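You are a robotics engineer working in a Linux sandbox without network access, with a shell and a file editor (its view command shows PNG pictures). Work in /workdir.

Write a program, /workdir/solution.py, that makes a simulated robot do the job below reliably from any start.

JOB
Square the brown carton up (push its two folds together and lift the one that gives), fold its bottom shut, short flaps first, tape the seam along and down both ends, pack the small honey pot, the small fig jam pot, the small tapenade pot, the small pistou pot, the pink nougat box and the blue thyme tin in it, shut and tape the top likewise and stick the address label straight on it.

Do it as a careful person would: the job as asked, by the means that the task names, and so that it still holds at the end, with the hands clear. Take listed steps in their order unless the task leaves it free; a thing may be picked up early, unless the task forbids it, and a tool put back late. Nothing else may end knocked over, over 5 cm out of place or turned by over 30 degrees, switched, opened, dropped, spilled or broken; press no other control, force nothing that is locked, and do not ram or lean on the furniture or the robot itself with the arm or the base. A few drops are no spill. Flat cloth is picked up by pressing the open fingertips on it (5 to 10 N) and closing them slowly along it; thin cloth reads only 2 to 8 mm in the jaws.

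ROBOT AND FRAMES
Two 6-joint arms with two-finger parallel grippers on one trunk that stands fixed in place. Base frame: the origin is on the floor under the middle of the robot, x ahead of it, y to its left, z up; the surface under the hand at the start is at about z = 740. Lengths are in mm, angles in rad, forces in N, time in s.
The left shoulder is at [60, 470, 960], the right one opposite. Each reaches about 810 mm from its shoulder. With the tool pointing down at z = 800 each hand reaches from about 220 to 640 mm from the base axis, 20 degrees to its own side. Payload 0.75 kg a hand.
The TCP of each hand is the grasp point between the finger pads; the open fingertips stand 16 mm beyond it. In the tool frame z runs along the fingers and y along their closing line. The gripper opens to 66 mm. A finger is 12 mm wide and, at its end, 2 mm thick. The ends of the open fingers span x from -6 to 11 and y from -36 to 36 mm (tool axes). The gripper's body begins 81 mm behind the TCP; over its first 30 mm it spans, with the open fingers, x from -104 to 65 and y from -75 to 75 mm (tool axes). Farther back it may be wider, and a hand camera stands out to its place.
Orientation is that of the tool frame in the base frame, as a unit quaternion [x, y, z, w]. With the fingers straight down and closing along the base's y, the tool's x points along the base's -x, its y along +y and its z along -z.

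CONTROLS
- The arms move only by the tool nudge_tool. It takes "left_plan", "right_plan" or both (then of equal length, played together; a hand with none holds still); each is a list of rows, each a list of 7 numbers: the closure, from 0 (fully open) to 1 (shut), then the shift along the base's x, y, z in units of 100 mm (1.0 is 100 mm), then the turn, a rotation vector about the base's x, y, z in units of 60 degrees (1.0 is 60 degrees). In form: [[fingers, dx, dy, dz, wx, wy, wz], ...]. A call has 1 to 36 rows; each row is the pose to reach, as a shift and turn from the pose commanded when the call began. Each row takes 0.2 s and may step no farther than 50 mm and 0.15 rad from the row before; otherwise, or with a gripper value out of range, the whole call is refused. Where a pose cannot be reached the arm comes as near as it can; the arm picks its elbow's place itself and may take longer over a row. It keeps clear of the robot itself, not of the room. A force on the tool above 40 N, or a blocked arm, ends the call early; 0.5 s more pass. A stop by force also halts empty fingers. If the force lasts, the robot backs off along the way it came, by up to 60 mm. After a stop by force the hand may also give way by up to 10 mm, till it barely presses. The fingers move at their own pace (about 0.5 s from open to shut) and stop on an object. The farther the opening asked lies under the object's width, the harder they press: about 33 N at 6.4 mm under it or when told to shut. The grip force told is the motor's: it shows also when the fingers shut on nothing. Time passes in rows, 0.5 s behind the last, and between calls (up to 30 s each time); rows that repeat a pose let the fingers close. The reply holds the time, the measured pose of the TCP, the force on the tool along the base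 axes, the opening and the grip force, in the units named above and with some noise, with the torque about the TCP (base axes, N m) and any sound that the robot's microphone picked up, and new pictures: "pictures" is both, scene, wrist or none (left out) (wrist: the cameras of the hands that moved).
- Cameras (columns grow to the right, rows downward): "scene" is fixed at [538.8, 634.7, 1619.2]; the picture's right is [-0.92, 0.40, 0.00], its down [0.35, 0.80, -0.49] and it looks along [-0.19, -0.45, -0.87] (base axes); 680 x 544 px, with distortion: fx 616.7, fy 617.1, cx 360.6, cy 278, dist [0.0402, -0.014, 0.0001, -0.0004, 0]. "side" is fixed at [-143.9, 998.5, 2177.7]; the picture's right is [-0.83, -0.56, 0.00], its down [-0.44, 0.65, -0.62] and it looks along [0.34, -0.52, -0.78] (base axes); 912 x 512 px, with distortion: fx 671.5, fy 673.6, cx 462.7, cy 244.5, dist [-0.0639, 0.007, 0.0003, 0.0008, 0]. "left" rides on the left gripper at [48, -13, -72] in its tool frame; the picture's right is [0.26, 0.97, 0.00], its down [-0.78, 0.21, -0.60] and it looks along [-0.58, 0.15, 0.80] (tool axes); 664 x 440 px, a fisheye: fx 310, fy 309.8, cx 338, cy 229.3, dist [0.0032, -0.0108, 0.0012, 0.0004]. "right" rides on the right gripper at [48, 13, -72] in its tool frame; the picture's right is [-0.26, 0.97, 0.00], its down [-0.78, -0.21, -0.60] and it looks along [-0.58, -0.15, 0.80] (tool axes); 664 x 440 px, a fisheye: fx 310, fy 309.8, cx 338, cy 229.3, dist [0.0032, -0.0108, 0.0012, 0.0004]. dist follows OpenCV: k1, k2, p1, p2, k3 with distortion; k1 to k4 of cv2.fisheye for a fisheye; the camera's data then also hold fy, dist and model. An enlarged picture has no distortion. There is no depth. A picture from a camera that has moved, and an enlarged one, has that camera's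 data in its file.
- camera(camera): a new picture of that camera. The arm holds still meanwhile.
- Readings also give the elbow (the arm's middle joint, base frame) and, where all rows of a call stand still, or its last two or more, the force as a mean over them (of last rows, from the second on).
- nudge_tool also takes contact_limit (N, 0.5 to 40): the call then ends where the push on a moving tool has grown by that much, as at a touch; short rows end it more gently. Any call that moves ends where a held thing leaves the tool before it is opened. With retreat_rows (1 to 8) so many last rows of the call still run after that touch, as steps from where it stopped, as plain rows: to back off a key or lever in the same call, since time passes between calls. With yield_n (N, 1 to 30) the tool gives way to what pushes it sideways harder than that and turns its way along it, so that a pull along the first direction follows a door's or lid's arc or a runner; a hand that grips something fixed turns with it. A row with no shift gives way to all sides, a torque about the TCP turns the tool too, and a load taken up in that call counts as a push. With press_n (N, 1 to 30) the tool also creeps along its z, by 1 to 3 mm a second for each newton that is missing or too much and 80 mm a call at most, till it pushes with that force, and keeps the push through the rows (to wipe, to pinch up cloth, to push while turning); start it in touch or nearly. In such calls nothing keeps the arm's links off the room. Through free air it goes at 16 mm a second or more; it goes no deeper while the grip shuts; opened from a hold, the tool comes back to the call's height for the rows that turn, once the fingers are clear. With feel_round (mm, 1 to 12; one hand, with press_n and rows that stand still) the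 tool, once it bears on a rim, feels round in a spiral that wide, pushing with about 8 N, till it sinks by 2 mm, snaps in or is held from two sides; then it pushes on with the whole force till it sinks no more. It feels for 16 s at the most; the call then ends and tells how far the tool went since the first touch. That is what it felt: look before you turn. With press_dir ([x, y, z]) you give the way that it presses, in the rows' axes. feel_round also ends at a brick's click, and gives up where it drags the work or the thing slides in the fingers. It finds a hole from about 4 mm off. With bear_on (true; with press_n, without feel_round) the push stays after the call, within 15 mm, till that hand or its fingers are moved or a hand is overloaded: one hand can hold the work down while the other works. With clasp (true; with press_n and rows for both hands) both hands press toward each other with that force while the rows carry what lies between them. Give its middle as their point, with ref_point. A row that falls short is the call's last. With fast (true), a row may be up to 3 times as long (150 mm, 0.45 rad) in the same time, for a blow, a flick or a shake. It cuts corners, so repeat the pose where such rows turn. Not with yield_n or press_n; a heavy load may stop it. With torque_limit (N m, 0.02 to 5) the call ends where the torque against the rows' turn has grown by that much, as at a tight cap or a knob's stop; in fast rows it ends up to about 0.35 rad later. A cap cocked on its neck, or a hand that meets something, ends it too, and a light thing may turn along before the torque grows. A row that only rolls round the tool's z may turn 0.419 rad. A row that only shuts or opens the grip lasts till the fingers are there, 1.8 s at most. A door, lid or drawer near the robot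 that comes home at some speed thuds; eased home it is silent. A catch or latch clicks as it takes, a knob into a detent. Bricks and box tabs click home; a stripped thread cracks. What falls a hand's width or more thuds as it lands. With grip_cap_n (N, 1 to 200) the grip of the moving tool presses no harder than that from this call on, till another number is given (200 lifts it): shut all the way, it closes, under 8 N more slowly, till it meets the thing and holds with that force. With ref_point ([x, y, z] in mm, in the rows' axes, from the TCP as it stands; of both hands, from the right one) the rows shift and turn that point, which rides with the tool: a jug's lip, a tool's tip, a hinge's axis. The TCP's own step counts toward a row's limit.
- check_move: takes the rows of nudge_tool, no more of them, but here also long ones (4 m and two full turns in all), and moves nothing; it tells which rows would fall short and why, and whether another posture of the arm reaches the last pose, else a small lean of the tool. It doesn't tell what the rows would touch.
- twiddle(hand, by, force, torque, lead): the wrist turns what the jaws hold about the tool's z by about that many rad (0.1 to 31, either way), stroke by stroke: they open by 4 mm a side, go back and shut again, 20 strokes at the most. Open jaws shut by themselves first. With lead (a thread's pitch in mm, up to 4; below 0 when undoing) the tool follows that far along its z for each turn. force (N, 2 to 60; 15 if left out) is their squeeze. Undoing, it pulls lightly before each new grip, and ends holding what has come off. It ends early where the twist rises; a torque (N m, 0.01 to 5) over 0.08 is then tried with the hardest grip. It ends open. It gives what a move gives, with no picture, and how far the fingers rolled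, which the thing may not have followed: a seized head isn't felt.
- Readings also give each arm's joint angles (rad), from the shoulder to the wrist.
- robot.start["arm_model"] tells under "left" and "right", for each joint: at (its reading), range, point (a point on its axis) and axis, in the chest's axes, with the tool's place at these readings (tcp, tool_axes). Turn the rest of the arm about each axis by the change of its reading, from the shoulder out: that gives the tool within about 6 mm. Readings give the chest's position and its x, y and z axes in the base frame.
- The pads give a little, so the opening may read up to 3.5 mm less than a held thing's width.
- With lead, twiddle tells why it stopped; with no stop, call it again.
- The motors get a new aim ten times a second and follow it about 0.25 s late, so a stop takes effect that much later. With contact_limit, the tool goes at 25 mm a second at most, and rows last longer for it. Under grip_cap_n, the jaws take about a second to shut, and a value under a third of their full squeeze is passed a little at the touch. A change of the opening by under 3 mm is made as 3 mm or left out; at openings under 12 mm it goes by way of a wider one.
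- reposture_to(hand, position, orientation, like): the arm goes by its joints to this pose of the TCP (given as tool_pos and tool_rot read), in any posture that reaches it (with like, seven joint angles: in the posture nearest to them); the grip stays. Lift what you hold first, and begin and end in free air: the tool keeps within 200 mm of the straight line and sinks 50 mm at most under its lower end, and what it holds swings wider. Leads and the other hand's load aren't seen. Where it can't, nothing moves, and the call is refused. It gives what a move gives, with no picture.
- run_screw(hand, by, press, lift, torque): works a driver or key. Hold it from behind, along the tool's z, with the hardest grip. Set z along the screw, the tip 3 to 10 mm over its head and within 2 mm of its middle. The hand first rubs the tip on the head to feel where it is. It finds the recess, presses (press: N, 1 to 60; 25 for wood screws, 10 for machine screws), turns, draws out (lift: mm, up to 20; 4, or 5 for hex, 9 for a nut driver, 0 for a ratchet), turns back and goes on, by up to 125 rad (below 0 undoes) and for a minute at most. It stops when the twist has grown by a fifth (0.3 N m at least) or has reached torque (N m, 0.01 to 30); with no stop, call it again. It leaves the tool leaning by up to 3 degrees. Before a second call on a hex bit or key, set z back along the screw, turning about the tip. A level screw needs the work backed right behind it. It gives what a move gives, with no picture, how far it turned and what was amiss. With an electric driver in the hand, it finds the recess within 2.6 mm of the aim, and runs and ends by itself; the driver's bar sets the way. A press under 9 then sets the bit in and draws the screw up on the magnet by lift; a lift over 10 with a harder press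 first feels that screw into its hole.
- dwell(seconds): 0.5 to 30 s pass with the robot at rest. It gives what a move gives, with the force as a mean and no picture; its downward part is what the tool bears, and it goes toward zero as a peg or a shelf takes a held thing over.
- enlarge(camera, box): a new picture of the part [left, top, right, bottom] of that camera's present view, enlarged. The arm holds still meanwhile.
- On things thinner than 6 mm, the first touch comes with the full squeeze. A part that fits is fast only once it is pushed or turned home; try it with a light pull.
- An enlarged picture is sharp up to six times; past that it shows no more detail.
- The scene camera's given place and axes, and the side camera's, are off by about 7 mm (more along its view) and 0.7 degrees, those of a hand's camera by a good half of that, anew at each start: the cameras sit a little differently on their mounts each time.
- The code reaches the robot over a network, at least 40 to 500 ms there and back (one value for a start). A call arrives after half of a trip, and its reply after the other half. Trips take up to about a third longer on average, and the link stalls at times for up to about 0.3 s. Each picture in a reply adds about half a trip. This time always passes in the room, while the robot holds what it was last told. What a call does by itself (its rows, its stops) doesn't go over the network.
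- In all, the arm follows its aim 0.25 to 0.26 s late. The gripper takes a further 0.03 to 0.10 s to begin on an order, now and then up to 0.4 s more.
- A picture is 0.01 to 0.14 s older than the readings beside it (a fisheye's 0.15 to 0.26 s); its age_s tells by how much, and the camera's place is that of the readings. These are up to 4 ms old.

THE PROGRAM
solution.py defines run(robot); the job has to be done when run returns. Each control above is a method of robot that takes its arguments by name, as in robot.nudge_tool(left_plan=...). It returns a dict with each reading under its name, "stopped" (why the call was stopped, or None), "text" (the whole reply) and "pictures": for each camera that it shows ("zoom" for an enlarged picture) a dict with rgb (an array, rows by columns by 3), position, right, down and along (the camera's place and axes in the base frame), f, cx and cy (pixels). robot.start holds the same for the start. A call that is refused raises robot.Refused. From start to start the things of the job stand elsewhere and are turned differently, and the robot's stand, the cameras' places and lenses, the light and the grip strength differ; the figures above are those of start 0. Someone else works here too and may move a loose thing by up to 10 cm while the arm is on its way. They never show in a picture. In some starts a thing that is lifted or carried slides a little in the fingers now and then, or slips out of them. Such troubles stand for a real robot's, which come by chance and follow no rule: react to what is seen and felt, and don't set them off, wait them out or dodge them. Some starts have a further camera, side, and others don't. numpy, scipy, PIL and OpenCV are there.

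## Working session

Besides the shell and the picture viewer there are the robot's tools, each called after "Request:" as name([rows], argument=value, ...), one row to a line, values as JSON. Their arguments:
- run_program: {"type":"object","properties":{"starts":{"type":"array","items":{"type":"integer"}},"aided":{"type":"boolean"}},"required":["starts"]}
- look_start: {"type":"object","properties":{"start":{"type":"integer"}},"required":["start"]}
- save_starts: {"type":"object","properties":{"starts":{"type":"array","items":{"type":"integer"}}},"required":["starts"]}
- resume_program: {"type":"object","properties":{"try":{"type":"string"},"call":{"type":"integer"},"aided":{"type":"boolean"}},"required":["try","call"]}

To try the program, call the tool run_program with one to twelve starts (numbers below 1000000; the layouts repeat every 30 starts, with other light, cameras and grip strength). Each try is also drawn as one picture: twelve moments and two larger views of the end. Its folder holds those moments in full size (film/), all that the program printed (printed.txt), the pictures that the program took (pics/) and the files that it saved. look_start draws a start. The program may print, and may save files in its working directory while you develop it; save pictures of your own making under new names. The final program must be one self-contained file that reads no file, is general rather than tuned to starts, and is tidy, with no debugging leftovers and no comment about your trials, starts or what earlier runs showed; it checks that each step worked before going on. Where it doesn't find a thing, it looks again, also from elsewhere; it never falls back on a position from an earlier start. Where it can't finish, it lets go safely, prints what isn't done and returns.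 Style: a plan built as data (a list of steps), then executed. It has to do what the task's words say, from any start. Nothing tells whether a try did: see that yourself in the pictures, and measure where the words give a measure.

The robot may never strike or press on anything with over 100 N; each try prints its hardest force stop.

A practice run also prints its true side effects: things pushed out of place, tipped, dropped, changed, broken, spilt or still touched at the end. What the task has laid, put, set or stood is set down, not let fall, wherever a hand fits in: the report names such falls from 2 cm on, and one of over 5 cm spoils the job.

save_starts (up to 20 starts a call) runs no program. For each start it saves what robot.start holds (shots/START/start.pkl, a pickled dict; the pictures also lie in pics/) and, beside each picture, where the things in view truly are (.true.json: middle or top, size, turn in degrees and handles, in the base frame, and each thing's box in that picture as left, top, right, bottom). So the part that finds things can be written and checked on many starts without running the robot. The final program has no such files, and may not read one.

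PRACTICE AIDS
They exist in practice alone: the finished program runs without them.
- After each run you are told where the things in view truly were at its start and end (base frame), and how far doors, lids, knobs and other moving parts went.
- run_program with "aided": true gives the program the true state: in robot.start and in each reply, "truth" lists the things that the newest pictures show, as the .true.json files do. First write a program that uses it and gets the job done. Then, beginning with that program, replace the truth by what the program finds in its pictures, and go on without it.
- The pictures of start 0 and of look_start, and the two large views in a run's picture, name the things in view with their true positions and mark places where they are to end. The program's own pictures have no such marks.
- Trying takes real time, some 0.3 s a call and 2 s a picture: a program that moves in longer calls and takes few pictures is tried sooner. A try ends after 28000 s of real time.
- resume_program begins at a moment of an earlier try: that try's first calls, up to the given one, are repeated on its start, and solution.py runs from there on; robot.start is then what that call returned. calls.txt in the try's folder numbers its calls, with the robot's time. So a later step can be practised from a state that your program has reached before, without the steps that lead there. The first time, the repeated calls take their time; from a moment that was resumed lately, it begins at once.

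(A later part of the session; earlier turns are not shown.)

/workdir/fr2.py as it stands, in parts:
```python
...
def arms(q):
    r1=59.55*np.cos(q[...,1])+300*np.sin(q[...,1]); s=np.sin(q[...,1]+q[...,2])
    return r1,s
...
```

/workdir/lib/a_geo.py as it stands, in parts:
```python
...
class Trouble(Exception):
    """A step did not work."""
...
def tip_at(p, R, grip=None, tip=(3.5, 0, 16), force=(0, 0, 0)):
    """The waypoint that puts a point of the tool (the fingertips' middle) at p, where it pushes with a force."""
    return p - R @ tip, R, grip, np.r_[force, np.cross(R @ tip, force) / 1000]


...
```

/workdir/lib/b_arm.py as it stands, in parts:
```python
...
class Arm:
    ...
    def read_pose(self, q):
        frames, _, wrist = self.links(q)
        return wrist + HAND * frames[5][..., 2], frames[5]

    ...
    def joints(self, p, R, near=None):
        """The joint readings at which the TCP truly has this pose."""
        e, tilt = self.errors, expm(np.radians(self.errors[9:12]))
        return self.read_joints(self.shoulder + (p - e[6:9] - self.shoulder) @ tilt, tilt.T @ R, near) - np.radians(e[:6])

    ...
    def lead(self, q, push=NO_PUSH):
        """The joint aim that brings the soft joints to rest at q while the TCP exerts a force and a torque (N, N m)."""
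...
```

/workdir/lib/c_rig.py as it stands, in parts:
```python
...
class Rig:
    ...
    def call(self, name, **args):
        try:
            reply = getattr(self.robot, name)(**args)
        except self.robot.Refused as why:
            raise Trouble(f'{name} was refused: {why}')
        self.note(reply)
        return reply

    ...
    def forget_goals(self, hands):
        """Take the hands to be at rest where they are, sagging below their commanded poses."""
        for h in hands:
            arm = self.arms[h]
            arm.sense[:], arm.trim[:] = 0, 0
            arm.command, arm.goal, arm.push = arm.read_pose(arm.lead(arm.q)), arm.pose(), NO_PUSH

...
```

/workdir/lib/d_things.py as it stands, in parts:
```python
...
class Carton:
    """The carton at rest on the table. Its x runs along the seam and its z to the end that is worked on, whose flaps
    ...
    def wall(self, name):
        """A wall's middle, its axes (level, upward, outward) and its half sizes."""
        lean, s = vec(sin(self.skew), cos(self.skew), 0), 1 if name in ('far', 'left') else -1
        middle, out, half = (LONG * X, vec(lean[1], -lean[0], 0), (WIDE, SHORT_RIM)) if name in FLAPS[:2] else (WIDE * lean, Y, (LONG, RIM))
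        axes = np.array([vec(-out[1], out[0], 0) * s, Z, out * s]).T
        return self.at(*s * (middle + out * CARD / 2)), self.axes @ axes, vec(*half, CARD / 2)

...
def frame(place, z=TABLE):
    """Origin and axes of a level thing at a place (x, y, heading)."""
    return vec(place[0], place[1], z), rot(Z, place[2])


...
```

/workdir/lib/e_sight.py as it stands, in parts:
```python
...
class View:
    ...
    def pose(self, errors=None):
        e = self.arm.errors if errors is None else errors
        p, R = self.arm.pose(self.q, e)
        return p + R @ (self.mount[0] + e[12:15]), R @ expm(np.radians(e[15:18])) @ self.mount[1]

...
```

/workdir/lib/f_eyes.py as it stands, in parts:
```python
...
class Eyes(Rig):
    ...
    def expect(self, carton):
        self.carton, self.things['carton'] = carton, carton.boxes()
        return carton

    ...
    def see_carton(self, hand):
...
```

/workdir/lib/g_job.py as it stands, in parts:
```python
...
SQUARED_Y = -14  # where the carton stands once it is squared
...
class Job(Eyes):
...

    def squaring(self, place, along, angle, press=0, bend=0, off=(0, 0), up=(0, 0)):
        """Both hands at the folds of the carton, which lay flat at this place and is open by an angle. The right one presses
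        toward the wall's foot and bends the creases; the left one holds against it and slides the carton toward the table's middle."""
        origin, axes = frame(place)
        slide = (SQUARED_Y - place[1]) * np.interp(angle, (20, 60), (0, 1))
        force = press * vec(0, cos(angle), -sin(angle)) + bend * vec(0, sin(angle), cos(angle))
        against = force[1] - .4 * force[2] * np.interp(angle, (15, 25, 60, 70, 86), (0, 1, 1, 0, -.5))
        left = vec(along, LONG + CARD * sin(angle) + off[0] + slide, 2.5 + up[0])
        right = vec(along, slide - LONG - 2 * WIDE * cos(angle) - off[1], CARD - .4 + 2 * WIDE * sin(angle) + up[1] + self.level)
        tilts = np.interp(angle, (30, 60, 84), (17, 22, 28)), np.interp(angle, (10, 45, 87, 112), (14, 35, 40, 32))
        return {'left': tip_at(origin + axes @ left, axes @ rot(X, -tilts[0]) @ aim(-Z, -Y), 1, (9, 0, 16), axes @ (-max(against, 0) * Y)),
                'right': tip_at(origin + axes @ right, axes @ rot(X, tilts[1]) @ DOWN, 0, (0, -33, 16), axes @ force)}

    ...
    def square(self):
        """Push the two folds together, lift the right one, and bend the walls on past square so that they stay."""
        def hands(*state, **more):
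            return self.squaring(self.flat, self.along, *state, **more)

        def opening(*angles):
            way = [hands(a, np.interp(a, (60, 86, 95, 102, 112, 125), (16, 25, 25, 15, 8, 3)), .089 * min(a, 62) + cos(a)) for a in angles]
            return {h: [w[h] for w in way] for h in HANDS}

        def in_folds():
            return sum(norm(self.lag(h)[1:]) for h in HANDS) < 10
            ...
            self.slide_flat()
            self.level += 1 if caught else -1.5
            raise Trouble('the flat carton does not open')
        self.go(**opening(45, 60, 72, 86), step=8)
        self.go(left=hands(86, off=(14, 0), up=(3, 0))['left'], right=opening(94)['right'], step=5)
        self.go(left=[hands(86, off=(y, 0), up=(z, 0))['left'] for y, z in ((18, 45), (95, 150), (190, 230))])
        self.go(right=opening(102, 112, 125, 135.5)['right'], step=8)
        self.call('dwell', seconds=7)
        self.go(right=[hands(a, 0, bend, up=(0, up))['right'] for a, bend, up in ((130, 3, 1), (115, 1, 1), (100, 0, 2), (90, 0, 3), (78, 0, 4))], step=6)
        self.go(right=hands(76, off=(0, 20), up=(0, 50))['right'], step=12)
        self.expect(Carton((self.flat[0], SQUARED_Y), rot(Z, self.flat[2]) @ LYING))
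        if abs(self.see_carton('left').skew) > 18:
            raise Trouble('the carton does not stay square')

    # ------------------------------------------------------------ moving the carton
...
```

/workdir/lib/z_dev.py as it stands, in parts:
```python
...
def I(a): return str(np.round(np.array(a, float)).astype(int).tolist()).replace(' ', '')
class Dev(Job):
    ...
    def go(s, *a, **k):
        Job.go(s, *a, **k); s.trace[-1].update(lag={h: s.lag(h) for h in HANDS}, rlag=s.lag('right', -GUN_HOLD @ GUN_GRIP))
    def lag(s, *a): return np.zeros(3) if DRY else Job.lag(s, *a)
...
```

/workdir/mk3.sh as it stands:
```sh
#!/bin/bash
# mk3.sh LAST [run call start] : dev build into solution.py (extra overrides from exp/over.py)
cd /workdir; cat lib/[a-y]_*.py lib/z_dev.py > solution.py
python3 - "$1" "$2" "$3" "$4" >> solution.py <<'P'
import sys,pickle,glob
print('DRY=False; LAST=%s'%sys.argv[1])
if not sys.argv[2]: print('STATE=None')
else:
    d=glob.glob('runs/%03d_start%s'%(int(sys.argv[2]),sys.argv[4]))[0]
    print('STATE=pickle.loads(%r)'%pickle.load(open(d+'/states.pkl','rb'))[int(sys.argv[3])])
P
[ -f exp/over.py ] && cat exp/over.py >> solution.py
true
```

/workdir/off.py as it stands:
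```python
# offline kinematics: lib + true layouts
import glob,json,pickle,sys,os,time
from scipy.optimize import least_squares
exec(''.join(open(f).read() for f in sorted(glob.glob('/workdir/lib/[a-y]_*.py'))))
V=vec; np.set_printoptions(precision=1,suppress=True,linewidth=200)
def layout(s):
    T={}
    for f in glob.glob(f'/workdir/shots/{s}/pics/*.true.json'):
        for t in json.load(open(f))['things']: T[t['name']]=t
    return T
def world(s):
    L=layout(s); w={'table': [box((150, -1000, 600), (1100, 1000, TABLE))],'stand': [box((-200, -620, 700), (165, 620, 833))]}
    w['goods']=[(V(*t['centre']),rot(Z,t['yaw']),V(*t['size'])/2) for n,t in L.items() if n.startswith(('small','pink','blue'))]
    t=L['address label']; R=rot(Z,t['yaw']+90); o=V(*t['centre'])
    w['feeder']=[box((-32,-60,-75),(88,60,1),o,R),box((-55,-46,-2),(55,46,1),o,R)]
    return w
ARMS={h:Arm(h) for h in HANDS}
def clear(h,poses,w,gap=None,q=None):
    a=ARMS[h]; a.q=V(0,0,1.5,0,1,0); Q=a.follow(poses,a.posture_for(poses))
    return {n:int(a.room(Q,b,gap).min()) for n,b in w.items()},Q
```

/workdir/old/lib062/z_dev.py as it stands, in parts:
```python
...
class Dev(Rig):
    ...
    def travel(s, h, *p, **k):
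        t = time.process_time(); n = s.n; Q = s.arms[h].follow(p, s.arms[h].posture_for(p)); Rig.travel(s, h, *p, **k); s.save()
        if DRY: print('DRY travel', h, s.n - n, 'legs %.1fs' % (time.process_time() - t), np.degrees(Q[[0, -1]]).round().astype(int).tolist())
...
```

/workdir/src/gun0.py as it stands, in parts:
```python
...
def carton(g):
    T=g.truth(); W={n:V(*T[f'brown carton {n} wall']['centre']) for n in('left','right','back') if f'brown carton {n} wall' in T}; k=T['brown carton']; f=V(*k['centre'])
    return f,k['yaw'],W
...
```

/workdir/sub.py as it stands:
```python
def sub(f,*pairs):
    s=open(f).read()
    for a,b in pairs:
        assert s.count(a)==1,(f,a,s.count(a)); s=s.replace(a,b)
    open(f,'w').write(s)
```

View /workdir/v/b.png

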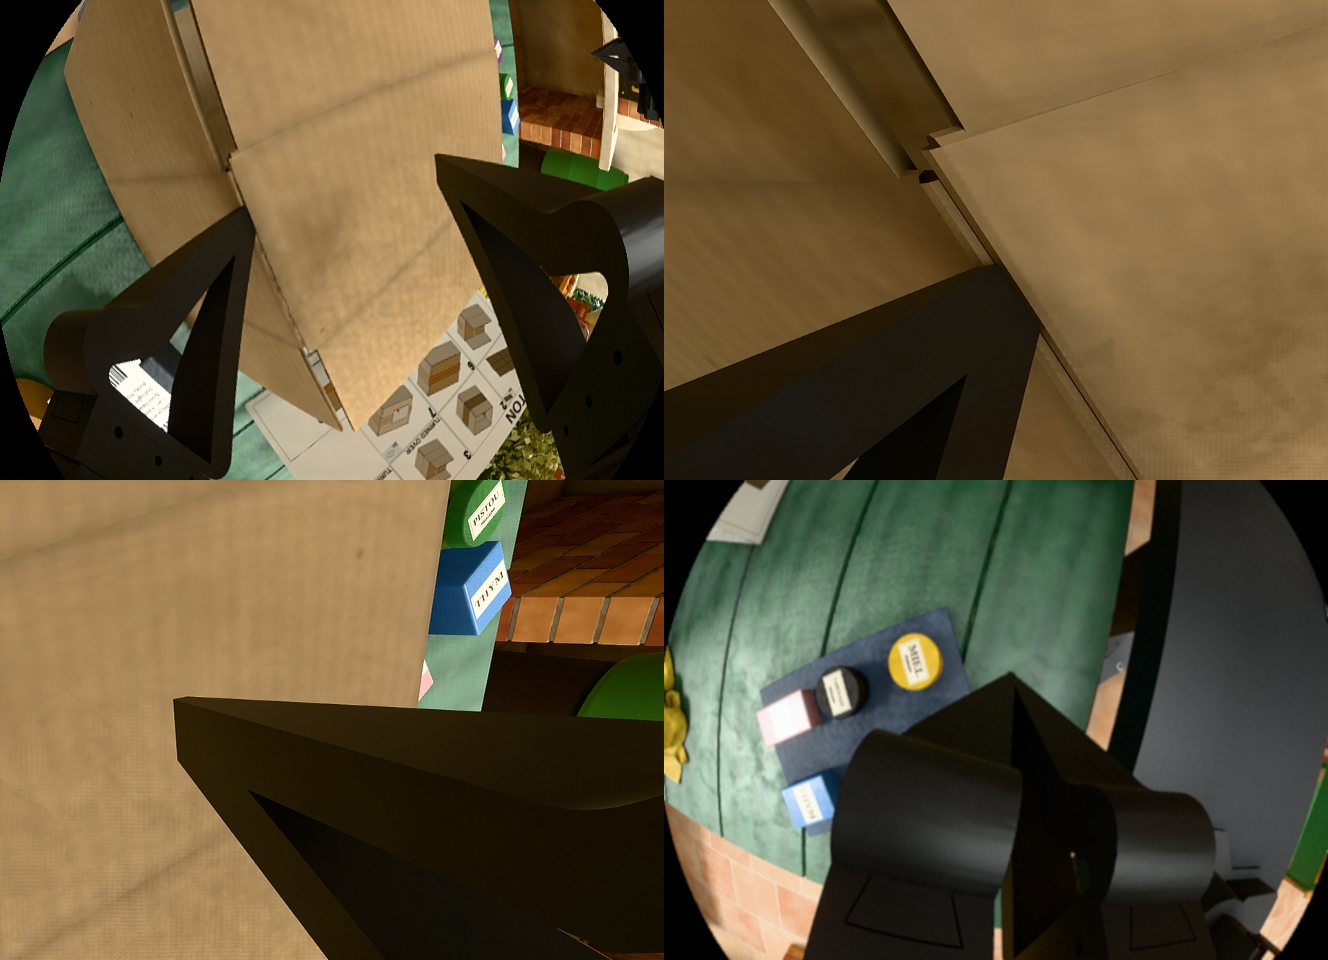

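```bash
cd /workdir; export OMP_NUM_THREADS=1
cat > exp/over.py <<'EOF'
def tell(s, tag):
    r = s.call('camera', camera='side'); T = s.now
    print(tag, [(n[13:17], I(t['centre']), t.get('now'), t.get('tilt')) for n, t in T.items() if n in ('brown carton', 'brown carton right wall')], s.last['right_ft_force'], I(s.lag('right')), I(np.degrees(s.arms['right'].q)))
def square(s):
    arm = s.arms['right']
    def hands(*state, **more): return s.squaring(s.flat, s.along, *state, **more)
    s.flat[2] = 0; s.forget_goals(HANDS)
    d = arm.pose()[0] - hands(135.5)['right'][0]; print('d', I(d)); s.flat[0] += d[0] - 2
    p, R, _, push = hands(135.5, 3, .089 * 62 + cos(135.5))['right']
    arm.goal, arm.push = (p, R), push; arm.command = arm.read_pose(arm.lead(arm.joints(p, R, arm.q), push))
    s.go(right=[hands(a, 0, bend, up=(0, up))['right'] for a, bend, up in ((130, 3, 1), (115, 1, 1), (100, 0, 2), (92, 0, 3))], step=6)
    tell(s, 'back')
    p, R = arm.goal; tip = p + R @ vec(0, -33, 16); axes = frame(s.flat)[1]
    s.go(right=[tip_at(tip, axes @ rot(X, t) @ DOWN, 0, (0, -33, 16)) for t in (28, 15, 3)], step=6)
    tell(s, 'level')
    p, R = arm.goal; other = p + R @ vec(0, 33, 16)
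    s.go(right=tip_at(other, axes @ rot(X, -12) @ DOWN, 0, (0, 33, 16)), step=6)
    tell(s, 'lever')
    s.go(right=hands(76, off=(0, 20), up=(0, 50))['right'], step=12)
    tell(s, 'away')
    s.expect(Carton((s.flat[0], SQUARED_Y), rot(Z, s.flat[2]) @ LYING))
    c = s.see_carton('left'); print(I(c.middle), c.skew)
Dev.square = square
EOF
./mk3.sh 3 123 80 11028
```

```text
(no output)
```

Request:
resume_program(try="122_start11028", call=94, aided=true)

```text
start 11028: the program ran to its end; ended at 170 s after 12 calls; force stops 0; side effects: none; picture: runs/127_start11028/film.png
truly, at the start (base frame, mm): brown carton middle [434.0, 68.0, 742.0], turned -80.0 degrees; small honey pot middle [392.0, 293.0, 769.0], turned 122.0 degrees; brown carton inside top [396.0, 61.0, 838.0], turned -80.0 degrees; small fig jam pot middle [346.0, 368.0, 769.0], turned 122.0 degrees; small tapenade pot middle [462.0, 336.0, 769.0], turned 122.0 degrees; small pistou pot middle [415.0, 411.0, 769.0], turned 122.0 degrees; pink nougat box middle [531.0, 379.0, 762.0], turned 122.0 degrees; blue thyme tin middle [485.0, 454.0, 765.0], turned 122.0 degrees; address label middle [457.0, -307.0, 815.0], turned -86.0 degrees; brown carton left bottom flap middle [344.0, 62.0, 749.0], turned to 0.0 degrees (shut 90.0, open 0.0); brown carton front bottom flap middle [342.0, 52.0, 742.0], turned to 0.0 degrees (shut 90.0, open 0.0); brown carton left wall middle [433.0, 78.0, 749.0], turned to 2.0 degrees (shut 90.0, open 0.0); brown carton back bottom flap middle [375.0, -135.0, 752.0], turned to 0.0 degrees (shut 90.0, open 0.0); brown carton right bottom flap middle [381.0, -145.0, 745.0], turned to -0.0 degrees (shut 90.0, open 0.0); preserves board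 middle [438.0, 373.0, 744.0], turned 122.0 degrees; brown carton back wall middle [468.0, -119.0, 752.0], turned to 178.0 degrees (shut 90.0, open 0.0)
truly, at the end (base frame, mm): small honey pot middle [392.0, 293.0, 769.0], turned 122.0 degrees; brown carton inside top [316.0, -115.0, 867.0], turned -90.0 degrees; small fig jam pot middle [346.0, 368.0, 769.0], turned 122.0 degrees; small tapenade pot middle [462.0, 336.0, 769.0], turned 122.0 degrees; small pistou pot middle [415.0, 411.0, 769.0], turned 122.0 degrees; pink nougat box middle [531.0, 379.0, 762.0], turned 122.0 degrees; blue thyme tin middle [485.0, 454.0, 765.0], turned 122.0 degrees; address label middle [457.0, -307.0, 815.0], turned -86.0 degrees; brown carton right wall middle [355.0, -177.0, 878.0], turned to 118.4 degrees (shut 90.0, open 0.0); brown carton right bottom flap middle [265.0, -177.0, 878.0], turned to -0.6 degrees (shut 90.0, open 0.0); brown carton right top flap middle [445.0, -176.0, 877.0], turned to 0.8 degrees (shut 90.0, open 0.0); brown carton back wall middle [355.0, -6.0, 908.0], turned to 61.6 degrees (shut 90.0, open 0.0); brown carton back bottom flap middle [261.0, -5.0, 908.0], turned to 0.0 degrees (shut 90.0, open 0.0); brown carton back top flap middle [449.0, -6.0, 908.0], turned to 0.0 degrees (shut 90.0, open 0.0); brown carton front bottom flap middle [261.0, -147.0, 777.0], turned to 1.1 degrees (shut 90.0, open 0.0); brown carton front top flap middle [449.0, -147.0, 776.0], turned to 0.0 degrees (shut 90.0, open 0.0)
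truly, parts that move: brown carton left bottom flap turns from 90 (shut) to 0 (open) degrees: 0 at the start, 0 to 0 on the way, 0 at the end; brown carton front bottom flap turns from 90 (shut) to 0 (open) degrees: 0 at the start, 0 to 1.1 on the way, 1.1 at the end; brown carton left wall turns from 90 (shut) to 0 (open) degrees: 2 at the start, 2 to 135 on the way, 118.4 at the end; brown carton back bottom flap turns from 90 (shut) to 0 (open) degrees: 0 at the start, 0 to 0 on the way, 0 at the end; brown carton right bottom flap turns from 90 (shut) to 0 (open) degrees: -0 at the start, -0.6 to -0 on the way, -0.6 at the end; brown carton back wall turns from 90 (shut) to 0 (open) degrees: 178 at the start, 45 to 178 on the way, 61.6 at the end; brown carton right wall turns from 90 (shut) to 0 (open) degrees: 135 at the start, 107.3 to 135 on the way, 118.4 at the end; brown carton back top flap turns from 90 (shut) to 0 (open) degrees: 0 at the start, 0 to 0 on the way, 0 at the end
3#80 d [4,-1,3]
back [('', '[355,-67,747]', None, 3), ('righ', '[354,-141,844]', 107.3, None)] [5.0, 6.8, -1.3] [0,3,-4] [43,8,107,40,44,15]
level [('', '[353,-143,772]', None, 16), ('righ', '[351,-176,870]', 120.2, None)] [-5.3, -6.8, -2.2] [-3,4,-3] [56,24,78,2,75,51]
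lever [('', '[355,-147,776]', None, 19), ('righ', '[355,-177,878]', 118.4, None)] [-5.5, -10.5, -2.7] [-1,2,-3] [59,34,60,-6,95,55]
away [('', '[355,-147,776]', None, 19), ('righ', '[355,-177,878]', 118.4, None)] [5.5, 4.9, 0.3] [0,1,-3] [34,-3,112,39,53,12]
(carton off [-3,-24,0,-13,2,2,0,2]) (carton err [-1,36,0,19,0,3,-1,2] res 52 #92) [355,-38,836] -13.03231610360197
[end] #92 170s
```

```bash
cd /workdir; export OMP_NUM_THREADS=1; cat > /tmp/e.py <<'EOF'
import sys; sys.path.insert(0,'/workdir')
from sub import sub
sub('lib/g_job.py',
("""        self.go(right=[hands(a, 0, bend, up=(0, up))['right'] for a, bend, up in ((130, 3, 1), (115, 1, 1), (100, 0, 2), (90, 0, 3), (78, 0, 4))], step=6)
        self.go(right=hands(76, off=(0, 20), up=(0, 50))['right'], step=12)
        self.expect(Carton((self.flat[0], SQUARED_Y), rot(Z, self.flat[2]) @ LYING))
        if abs(self.see_carton('left').skew) > 18:
            raise Trouble('the carton does not stay square')
""","""        self.let_spring_back()

    def let_spring_back(self):
        \"\"\"Follow the right fold back and leave it. If the carton comes along, the fingertip is caught in the crease:
        then the left hand holds the upper wall down while it is drawn out.\"\"\"
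        def fold(angle, bend=0, up=2, off=0):
            return self.squaring(self.flat, self.along, angle, 0, bend, (0, off), (0, up))['right']

        def holder(up, force=0):
            p, axes = frame(self.flat)
            return tip_at(vec(p[0] + 20, SQUARED_Y + 35, TABLE + 191 + up), axes @ rot(X, -40) @ aim(-Z, -Y), 1, force=-force * Z)

        squared = self.expect(Carton((self.flat[0], SQUARED_Y), rot(Z, self.flat[2]) @ LYING))
        self.go(right=[fold(130, 3, 1), fold(115, 1, 1), fold(100), fold(90, up=3), fold(78, up=4)], step=6)
        self.guesses = [squared.but((self.flat[0], SQUARED_Y - 70), skew=-16)]
        if self.see_carton('left').middle[1] < SQUARED_Y - 40:
            self.go(right=fold(106), step=8)
            self.expect(squared)
            self.travel('left', holder(70), holder(0))
            self.go(left=[holder(10), holder(0), holder(0, 2)], step=6)
            p, R = self.arms['right'].goal
            self.go(right=(p - 35 * R[:, 2], R), step=5)
            self.go(left=[holder(12), holder(70)], step=8)
            self.see_carton('left')
        self.go(right=fold(76, up=50, off=20), step=12)
        if abs(self.carton.skew) > 18:
            raise Trouble('the carton does not stay square')
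"""))
EOF
python3 /tmp/e.py
cat > exp/over.py <<'EOF'
def tell(s, tag):
    r = s.call('camera', camera='side'); T = s.now
    print(tag, [(n[13:17], I(t['centre']), t.get('now'), t.get('tilt')) for n, t in T.items() if n in ('brown carton', 'brown carton right wall')], s.last['right_ft_force'], I(s.lag('right')), I(s.lag('left')))
_go = Dev.go
def go(s, *a, **k):
    _go(s, *a, **k); tell(s, f"{s.n}{'L' if 'left' in k else 'R'}")
Dev.go = go
_sc = Dev.see_carton
def see_carton(s, h):
    c = _sc(s, h); print('SEEN', I(c.middle), round(c.skew)); return c
Dev.see_carton = see_carton
def square(s):
    arm = s.arms['right']
    def hands(*state, **more): return s.squaring(s.flat, s.along, *state, **more)
    s.flat[2] = 0; s.forget_goals(HANDS)
    d = arm.pose()[0] - hands(135.5)['right'][0]; print('d', I(d)); s.flat[0] += d[0] - 2
    p, R, _, push = hands(135.5, 3, .089 * 62 + cos(135.5))['right']
    arm.goal, arm.push = (p, R), push; arm.command = arm.read_pose(arm.lead(arm.joints(p, R, arm.q), push))
    s.let_spring_back()
Dev.square = square
EOF
./mk3.sh 3 123 80 11028; grep -n -A14 "def see_carton" lib/z_dev.py | cut -c1-240; python3 - <<'EOF'
from off import *
for sk in (16,-16):
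    c=Carton((358,-14),LYING,skew=sk); print(sk,[I(c.wall(n)[0]) for n in FLAPS])
EOF
```

```text
Traceback (most recent call last):
  File "<stdin>", line 3, in <module>
NameError: name 'I' is not defined
```

```bash
cd /workdir; export OMP_NUM_THREADS=1; python3 - <<'EOF'
from off import *
for sk in (16,-16):
    c=Carton((358,-14),LYING,skew=sk); print(sk,[np.round(c.wall(n)[0]) for n in FLAPS])
EOF
sed -n 80,146p lib/z_dev.py | cut -c1-200 | grep -n -i -B1 -A8 "carton" | head -50
```

```text
16 [array([358.,  93., 835.]), array([ 358., -121.,  834.]), array([358.,  12., 742.]), array([358., -40., 928.])]
-16 [array([358.,  93., 834.]), array([ 358., -121.,  835.]), array([358., -40., 742.]), array([358.,  12., 928.])]
4-def near(p, place, span): return p if (abs(p - place)[:2] <= np.broadcast_to(span, 3)[:2]).all() else None
5:REAL = dict(flat=place_flat, carton=place_carton, gun=place_gun, label=place_label, good=place_good, tape=is_taped, aside=roller_aside)
6-def report(what, f, name, true, lim=(5, 5, 2.5)):
7-    if f is None: print(f'({what} unseen #{G.n})', end=' ')
8-    elif any(name in n for n in G.now):
9-        e = f - true(); e[2] = wrap(e[2], 180)
10-        if (abs(e) > lim).any(): print(f'({what} err {I(e)} #{G.n})', end=' ')
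11-    return f
12-def place_flat(view, place):
13-    noted('flat', place)
14:    return place if DRY else report('flat', REAL['flat'](view, place), 'carton back wall', lambda: G.place('brown carton', 90))
15:def place_carton(view, carton, guesses):
16:    noted('carton')
17:    if DRY: return carton
18:    c = REAL['carton'](view, carton, guesses)
19:    if c is None: print(f'(carton unseen #{G.n})', end=' '); return c
20:    d = np.r_[(c.middle - carton.middle)[:2], np.degrees(logm(c.axes @ carton.axes.T))[2], c.skew, [c.flaps[n] - carton.flaps[n] for n in FLAPS]]
21:    if (abs(d) > (20, 20, 5, 8, 9, 9, 6, 6)).any(): print(f'(carton off {I(d)})', end=' ')
22-    if G.now:
23:        t, x, r, n = G.true_carton(c); e = np.r_[-x[:3], c.skew - x[3], [c.flaps[n] - t.flaps[n] for n in FLAPS]]
24:        if n > 2 and (r > 6 or (abs(e) > (5, 6.5, 2.2, 4, 9, 9, 7, 7)).any()): print(f'(carton err {I(e)} res {r:.0f} #{G.n})', end=' ')
25-    return c
26-def place_gun(view, place, span):
27-    noted('gun', place, span)
28-    if not DRY: return report('gun', REAL['gun'](view, place, span), 'tape gun', lambda: G.place('red tape gun', 0, (141.5, -50.5, 0)), (8, 8, 2.5))
29-    if 'red tape gun' not in G.known: G.known['red tape gun'] = dict(centre=V(*G.known['address label']['centre']) + (-52 - 40 * (SN % 3 - 1), -141, 0), yaw=0)
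30-    return G.place('red tape gun', 0, (141.5, -50.5, 0))
31-def place_label(view, place, span, level=LABEL_TOP):
32-    noted('label', place, span, level)
--
47-    print(f'<{span}#{G.n}', '-' if f is None else I(f[0] - G.point(t[0]['centre']) if t else f[0]) + I(10 * f[1][:, 2]), end='> '); return f
48:def is_taped(view, carton, part):
49:    noted('tape', part); ok = DRY or REAL['tape'](view, carton, part)
50-    if not ok: print(f'({part} unseen #{G.n})', end=' ')
51-    return ok
52:def roller_aside(view, carton, x, z, e):
53-    noted('roller', x, z)
54-    if DRY: return 6
55:    y = REAL['aside'](view, carton, x, z, e); k = G.now.get('red tape gun'); t = ''
56-    if k:
57-        R = G.arms['right'].pose()[1] @ GUN_GRIP.T; h = G.point(k['handles'][0]); d = unit(G.point(k['centre']) - h); w = unit(R[:, 2] - d * (R[:, 2] @ d)); u = rot(w, -10.36) @ d
58:        t = I((h + 234.5 * u - 33.5 * np.cross(w, u) - carton.at(0, 0, RIM + 14)) @ carton.axes)
59-    print(f'roller{y:.0f}{"?" * (y is e)}{t}', end=' '); return y
60-REAL['top'] = top_aside
61:def top_aside(view, carton):
62-    noted('top')
63-    if DRY: return 0
64:    y = REAL['top'](view, carton); f = [t for n, t in G.now.items() if n in [f'brown carton {w} {"top" if G.top else "bottom"} flap' for w in ('front', 'back')]]
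65:    t = np.mean([(lambda y: y - 48.5 * np.sign(y))(((G.point(t['centre']) - carton.middle) @ carton.axes)[1]) for t in f] or [99])
66-    print(f'sway{y:.0f}/{t:.0f}', end=' '); return y
```

Request:
resume_program(try="122_start11028", call=94, aided=true)

```text
start 11028: the program ran to its end; ended at 189 s after 25 calls; force stops 0; side effects: pc carton right is still touched; picture: runs/128_start11028/film.png
truly, at the start (base frame, mm): brown carton middle [434.0, 68.0, 742.0], turned -80.0 degrees; small honey pot middle [392.0, 293.0, 769.0], turned 122.0 degrees; brown carton inside top [396.0, 61.0, 838.0], turned -80.0 degrees; small fig jam pot middle [346.0, 368.0, 769.0], turned 122.0 degrees; small tapenade pot middle [462.0, 336.0, 769.0], turned 122.0 degrees; small pistou pot middle [415.0, 411.0, 769.0], turned 122.0 degrees; pink nougat box middle [531.0, 379.0, 762.0], turned 122.0 degrees; blue thyme tin middle [485.0, 454.0, 765.0], turned 122.0 degrees; address label middle [457.0, -307.0, 815.0], turned -86.0 degrees; brown carton left bottom flap middle [344.0, 62.0, 749.0], turned to 0.0 degrees (shut 90.0, open 0.0); brown carton front bottom flap middle [342.0, 52.0, 742.0], turned to 0.0 degrees (shut 90.0, open 0.0); brown carton left wall middle [433.0, 78.0, 749.0], turned to 2.0 degrees (shut 90.0, open 0.0); brown carton back bottom flap middle [375.0, -135.0, 752.0], turned to 0.0 degrees (shut 90.0, open 0.0); brown carton right bottom flap middle [381.0, -145.0, 745.0], turned to -0.0 degrees (shut 90.0, open 0.0); preserves board middle [438.0, 373.0, 744.0], turned 122.0 degrees; brown carton back wall middle [468.0, -119.0, 752.0], turned to 178.0 degrees (shut 90.0, open 0.0)
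truly, at the end (base frame, mm): brown carton middle [355.0, -144.0, 769.0], turned -90.0 degrees; small honey pot middle [392.0, 293.0, 769.0], turned 122.0 degrees; small fig jam pot middle [346.0, 368.0, 769.0], turned 122.0 degrees; small tapenade pot middle [462.0, 336.0, 769.0], turned 122.0 degrees; small pistou pot middle [415.0, 411.0, 769.0], turned 122.0 degrees; pink nougat box middle [531.0, 379.0, 762.0], turned 122.0 degrees; blue thyme tin middle [485.0, 454.0, 765.0], turned 122.0 degrees; address label middle [457.0, -307.0, 815.0], turned -86.0 degrees; brown carton back wall middle [353.0, -76.0, 951.0], turned to 84.4 degrees (shut 90.0, open 0.0); brown carton back bottom flap middle [259.0, -77.0, 950.0], turned to 0.0 degrees (shut 90.0, open 0.0); brown carton right wall middle [354.0, -213.0, 888.0], turned to 95.6 degrees (shut 90.0, open 0.0); brown carton right bottom flap middle [264.0, -214.0, 887.0], turned to -0.6 degrees (shut 90.0, open 0.0); brown carton back top flap middle [447.0, -76.0, 952.0], turned to 0.0 degrees (shut 90.0, open 0.0); brown carton right top flap middle [444.0, -212.0, 888.0], turned to 1.2 degrees (shut 90.0, open 0.0); brown carton left wall middle [354.0, -7.0, 832.0], turned to 95.6 degrees (shut 90.0, open 0.0); brown carton left bottom flap middle [264.0, -8.0, 832.0], turned to 1.1 degrees (shut 90.0, open 0.0)
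truly, parts that move: brown carton left bottom flap turns from 90 (shut) to 0 (open) degrees: 0 at the start, 0 to 1.1 on the way, 1.1 at the end; brown carton front bottom flap turns from 90 (shut) to 0 (open) degrees: 0 at the start, 0 to 0 on the way, 0 at the end; brown carton left wall turns from 90 (shut) to 0 (open) degrees: 2 at the start, 2 to 135 on the way, 95.6 at the end; brown carton back bottom flap turns from 90 (shut) to 0 (open) degrees: 0 at the start, 0 to 0 on the way, 0 at the end; brown carton right bottom flap turns from 90 (shut) to 0 (open) degrees: -0 at the start, -0.6 to -0 on the way, -0.6 at the end; brown carton back wall turns from 90 (shut) to 0 (open) degrees: 178 at the start, 45 to 178 on the way, 84.4 at the end; brown carton right wall turns from 90 (shut) to 0 (open) degrees: 135 at the start, 95.6 to 135 on the way, 95.6 at the end; brown carton back top flap turns from 90 (shut) to 0 (open) degrees: 0 at the start, 0 to 0 on the way, 0 at the end
3#80 d [4,-1,3]
81R [('', '[354,-105,744]', None, 1), ('righ', '[353,-183,839]', 106.6, None)] [5.1, 5.9, -1.2] [-2,3,-5] [1,0,1]
84L [('', '[353,-107,744]', None, 1), ('righ', '[353,-184,839]', 106.7, None)] [4.9, 4.3, -2.0] [-2,2,-5] [1,1,-6]
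(carton off [-5,-67,0,-17,0,0,-2,0]) SEEN [353,-81,837] -17
88R [('', '[354,-56,751]', None, 5), ('righ', '[353,-113,844]', 116.2, None)] [-4.3, -6.9, -0.6] [-1,1,-4] [1,1,-6]
90L [('', '[355,-56,751]', None, 5), ('righ', '[353,-113,844]', 116.2, None)] [-4.3, -5.5, -0.7] [-1,2,-4] [1,1,-6]
93L [('', '[355,-55,751]', None, 5), ('righ', '[353,-112,844]', 116.1, None)] [-3.9, -3.9, 0.6] [0,2,-3] [1,1,-3]
95R [('', '[347,-79,763]', None, 12), ('righ', '[347,-131,867]', 111.3, None)] [6.9, 13.3, -6.7] [-7,5,-12] [-4,-6,1]
97L [('', '[352,-79,765]', None, 13), ('righ', '[351,-133,872]', 108.6, None)] [5.1, 6.7, -1.2] [-3,1,-5] [0,-1,1]
100L [('', '[352,-79,765]', None, 13), ('righ', '[351,-133,872]', 108.4, None)] [4.4, 6.1, -1.5] [-3,0,-5] [2,-1,1]
(carton off [-6,-5,-1,-9,1,1,0,1]) (carton err [-1,8,0,12,0,2,0,1] res 39 #103) SEEN [352,-19,838] -9
104R [('', '[355,-144,769]', None, 15), ('righ', '[354,-213,888]', 95.6, None)] [5.6, 5.4, 0.0] [-2,4,-2] [2,-1,1]
[end] #105 189s
```

```bash
cd /workdir; export OMP_NUM_THREADS=1; cp old/lib122/g_job.py lib/g_job.py
cat > exp/over.py <<'EOF'
def tell(s, tag):
    r = s.call('camera', camera='side'); T = s.now
    print(tag, [(n[13:17], I(t['centre']), t.get('now'), t.get('tilt')) for n, t in T.items() if n in ('brown carton', 'brown carton right wall')], s.last['right_ft_force'], I(s.lag('right')), I(np.degrees(s.arms['right'].q)))
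def square(s):
    arm = s.arms['right']
    def hands(*state, **more): return s.squaring(s.flat, s.along, *state, **more)
    s.flat[2] = 0; s.forget_goals(HANDS)
    d = arm.pose()[0] - hands(135.5)['right'][0]; print('d', I(d)); s.flat[0] += d[0] - 2
    p, R, _, push = hands(135.5, 3, .089 * 62 + cos(135.5))['right']
    arm.goal, arm.push = (p, R), push; arm.command = arm.read_pose(arm.lead(arm.joints(p, R, arm.q), push))
    def fold(a, bend, up, tilt):
        p, R, g, push = hands(a, 0, bend, up=(0, up))['right']
        return (*tip_at(p + R @ vec(0, -33, 16), rot(X, tilt) @ DOWN, 0, (0, -33, 16))[:3], push)
    for w in ((130, 3, 1, 37), (115, 1, 1, 52), (100, 0, 1, 66), (92, 0, 1, 74), (85, 0, 1, 80), (78, 0, 1, 80)):
        s.go(right=fold(*w), step=6); tell(s, w[0])
    s.go(right=fold(72, 0, 30, 80), step=6); tell(s, 'away')
Dev.square = square
EOF
./mk3.sh 3 123 80 11028
```

```text
(no output)
```

Request:
resume_program(try="122_start11028", call=94, aided=true)

```text
start 11028: the program ran to its end; ended at 169 s after 14 calls; force stops 0; side effects: none; picture: runs/129_start11028/film.png
truly, at the start (base frame, mm): brown carton middle [434.0, 68.0, 742.0], turned -80.0 degrees; small honey pot middle [392.0, 293.0, 769.0], turned 122.0 degrees; brown carton inside top [396.0, 61.0, 838.0], turned -80.0 degrees; small fig jam pot middle [346.0, 368.0, 769.0], turned 122.0 degrees; small tapenade pot middle [462.0, 336.0, 769.0], turned 122.0 degrees; small pistou pot middle [415.0, 411.0, 769.0], turned 122.0 degrees; pink nougat box middle [531.0, 379.0, 762.0], turned 122.0 degrees; blue thyme tin middle [485.0, 454.0, 765.0], turned 122.0 degrees; address label middle [457.0, -307.0, 815.0], turned -86.0 degrees;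 brown carton left bottom flap middle [344.0, 62.0, 749.0], turned to 0.0 degrees (shut 90.0, open 0.0); brown carton front bottom flap middle [342.0, 52.0, 742.0], turned to 0.0 degrees (shut 90.0, open 0.0); brown carton left wall middle [433.0, 78.0, 749.0], turned to 2.0 degrees (shut 90.0, open 0.0); brown carton back bottom flap middle [375.0, -135.0, 752.0], turned to 0.0 degrees (shut 90.0, open 0.0); brown carton right bottom flap middle [381.0, -145.0, 745.0], turned to -0.0 degrees (shut 90.0, open 0.0); preserves board middle [438.0, 373.0, 744.0], turned 122.0 degrees; brown carton back wall middle [468.0, -119.0, 752.0], turned to 178.0 degrees (shut 90.0, open 0.0)
truly, at the end (base frame, mm): brown carton middle [354.0, -17.0, 742.0], turned -89.0 degrees; small honey pot middle [392.0, 293.0, 769.0], turned 122.0 degrees; brown carton inside top [314.0, -17.0, 838.0], turned -89.0 degrees; small fig jam pot middle [346.0, 368.0, 769.0], turned 122.0 degrees; small tapenade pot middle [462.0, 336.0, 769.0], turned 122.0 degrees; small pistou pot middle [415.0, 411.0, 769.0], turned 122.0 degrees; pink nougat box middle [531.0, 379.0, 762.0], turned 122.0 degrees; blue thyme tin middle [485.0, 454.0, 765.0], turned 122.0 degrees; address label middle [457.0, -307.0, 815.0], turned -86.0 degrees; brown carton back wall middle [354.0, -51.0, 932.0], turned to 100.4 degrees (shut 90.0, open 0.0); brown carton right wall middle [355.0, -140.0, 837.0], turned to 79.6 degrees (shut 90.0, open 0.0); brown carton back bottom flap middle [260.0, -52.0, 932.0], turned to 0.0 degrees (shut 90.0, open 0.0); brown carton right bottom flap middle [265.0, -142.0, 837.0], turned to -0.6 degrees (shut 90.0, open 0.0); brown carton back top flap middle [448.0, -50.0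, 932.0], turned to 0.0 degrees (shut 90.0, open 0.0); brown carton right top flap middle [445.0, -140.0, 837.0], turned to -0.0 degrees (shut 90.0, open 0.0); preserves board middle [438.0, 373.0, 744.0], turned 122.0 degrees
truly, parts that move: brown carton left bottom flap turns from 90 (shut) to 0 (open) degrees: 0 at the start, 0 to 0 on the way, 0 at the end; brown carton front bottom flap turns from 90 (shut) to 0 (open) degrees: 0 at the start, 0 to 0 on the way, 0 at the end; brown carton left wall turns from 90 (shut) to 0 (open) degrees: 2 at the start, 2 to 135 on the way, 80.9 at the end; brown carton back bottom flap turns from 90 (shut) to 0 (open) degrees: 0 at the start, 0 to 0 on the way, 0 at the end; brown carton right bottom flap turns from 90 (shut) to 0 (open) degrees: -0 at the start, -0.6 to -0 on the way, -0.6 at the end; brown carton back wall turns from 90 (shut) to 0 (open) degrees: 178 at the start, 45 to 178 on the way, 100.4 at the end; brown carton right wall turns from 90 (shut) to 0 (open) degrees: 135 at the start, 79.6 to 135 on the way, 79.6 at the end; brown carton back top flap turns from 90 (shut) to 0 (open) degrees: 0 at the start, 0 to 0 on the way, 0 at the end
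3#80 d [4,-1,3]
130 [('', '[353,-16,742]', None, 0), ('righ', '[353,-57,814]', 133.2, None)] [5.1, 8.2, -0.9] [-2,3,-6] [55,27,87,33,38,29]
115 [('', '[353,-16,742]', None, 0), ('righ', '[354,-79,829]', 117.6, None)] [5.1, 6.8, -1.2] [-2,2,-3] [47,16,106,67,35,-6]
100 [('', '[353,-17,742]', None, 0), ('righ', '[354,-102,837]', 102.8, None)] [3.6, 3.7, -0.7] [-2,3,-1] [37,10,120,93,46,-37]
92 [('', '[354,-17,742]', None, 0), ('righ', '[354,-116,839]', 94.7, None)] [0.4, 1.9, 5.0] [0,2,0] [31,10,126,101,56,-49]
85 [('', '[354,-17,742]', None, 0), ('righ', '[355,-127,839]', 87.6, None)] [0.4, 1.1, 7.4] [0,2,0] [26,12,131,104,65,-57]
78 [('', '[354,-17,742]', None, 0), ('righ', '[355,-138,837]', 80.9, None)] [4.6, 3.0, 0.4] [0,2,1] [22,11,133,102,68,-58]
away [('', '[354,-17,742]', None, 0), ('righ', '[355,-140,837]', 79.6, None)] [4.0, 3.6, -4.5] [0,1,-5] [18,7,133,96,69,-52]
[end] #94 169s
```

```bash
cd /workdir; export OMP_NUM_THREADS=1; cat > /tmp/e.py <<'EOF'
import sys; sys.path.insert(0,'/workdir')
from sub import sub
sub('lib/g_job.py',
("""press=0, bend=0, off=(0, 0), up=(0, 0)):
""","""press=0, bend=0, off=(0, 0), up=(0, 0), tilt=None):
"""),
("np.interp(angle, (10, 45, 87, 112), (14, 35, 40, 32))\n","tilt or np.interp(angle, (10, 45, 87, 112), (14, 35, 40, 32))\n"),
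("""        \"\"\"Push the two folds together, lift the right one, and bend the walls on past square so that they stay.\"\"\"""",
"""        \"\"\"Push the two folds together, lift the right one, and bend the walls on past square so that they stay.
        As they spring back, the right hand turns with its wall, so that the fingertip cannot jam in the crease.\"\"\""""),
("""        self.go(right=[hands(a, 0, bend, up=(0, up))['right'] for a, bend, up in ((130, 3, 1), (115, 1, 1), (100, 0, 2), (90, 0, 3), (78, 0, 4))], step=6)
        self.go(right=hands(76, off=(0, 20), up=(0, 50))['right'], step=12)
""","""        back = ((130, 3, 37), (115, 1, 52), (100, 0, 66), (88, 0, 78), (78, 0, 80))
        self.go(right=[hands(a, 0, bend, up=(0, 1), tilt=tilt)['right'] for a, bend, tilt in back], step=6)
        self.go(right=[hands(74, off=(0, y), up=(0, z), tilt=tilt)['right'] for y, z, tilt in ((0, 25, 80), (15, 60, 60))], step=10)
"""))
EOF
python3 /tmp/e.py; cat > exp/over.py <<'EOF'
_call = Dev.call
def call(s, name, **k):
    r = _call(s, name, **k)
    if s.step == 3 and name == 'dwell' and k['seconds'] == 7: s.watching = 3
    if getattr(s, 'watching', 0) and not DRY:
        s.watching -= 1; _call(s, 'camera', camera='left')
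        print([(I(t['centre']), t.get('now'), t.get('tilt')) for n, t in s.now.items() if n in ('brown carton', 'brown carton back wall')], I(s.lag('right')), end=' ')
    return r
EOF
rm exp/over.py; ./mk3.sh 4; timeout 500 python3 dry3.py 0 4 16 18 19 22 25 27 2>&1 | cut -c1-220 | tail
```

```text
sim 111 s, cpu 3 s
3 l honey pot 1 18:4 #34 
```

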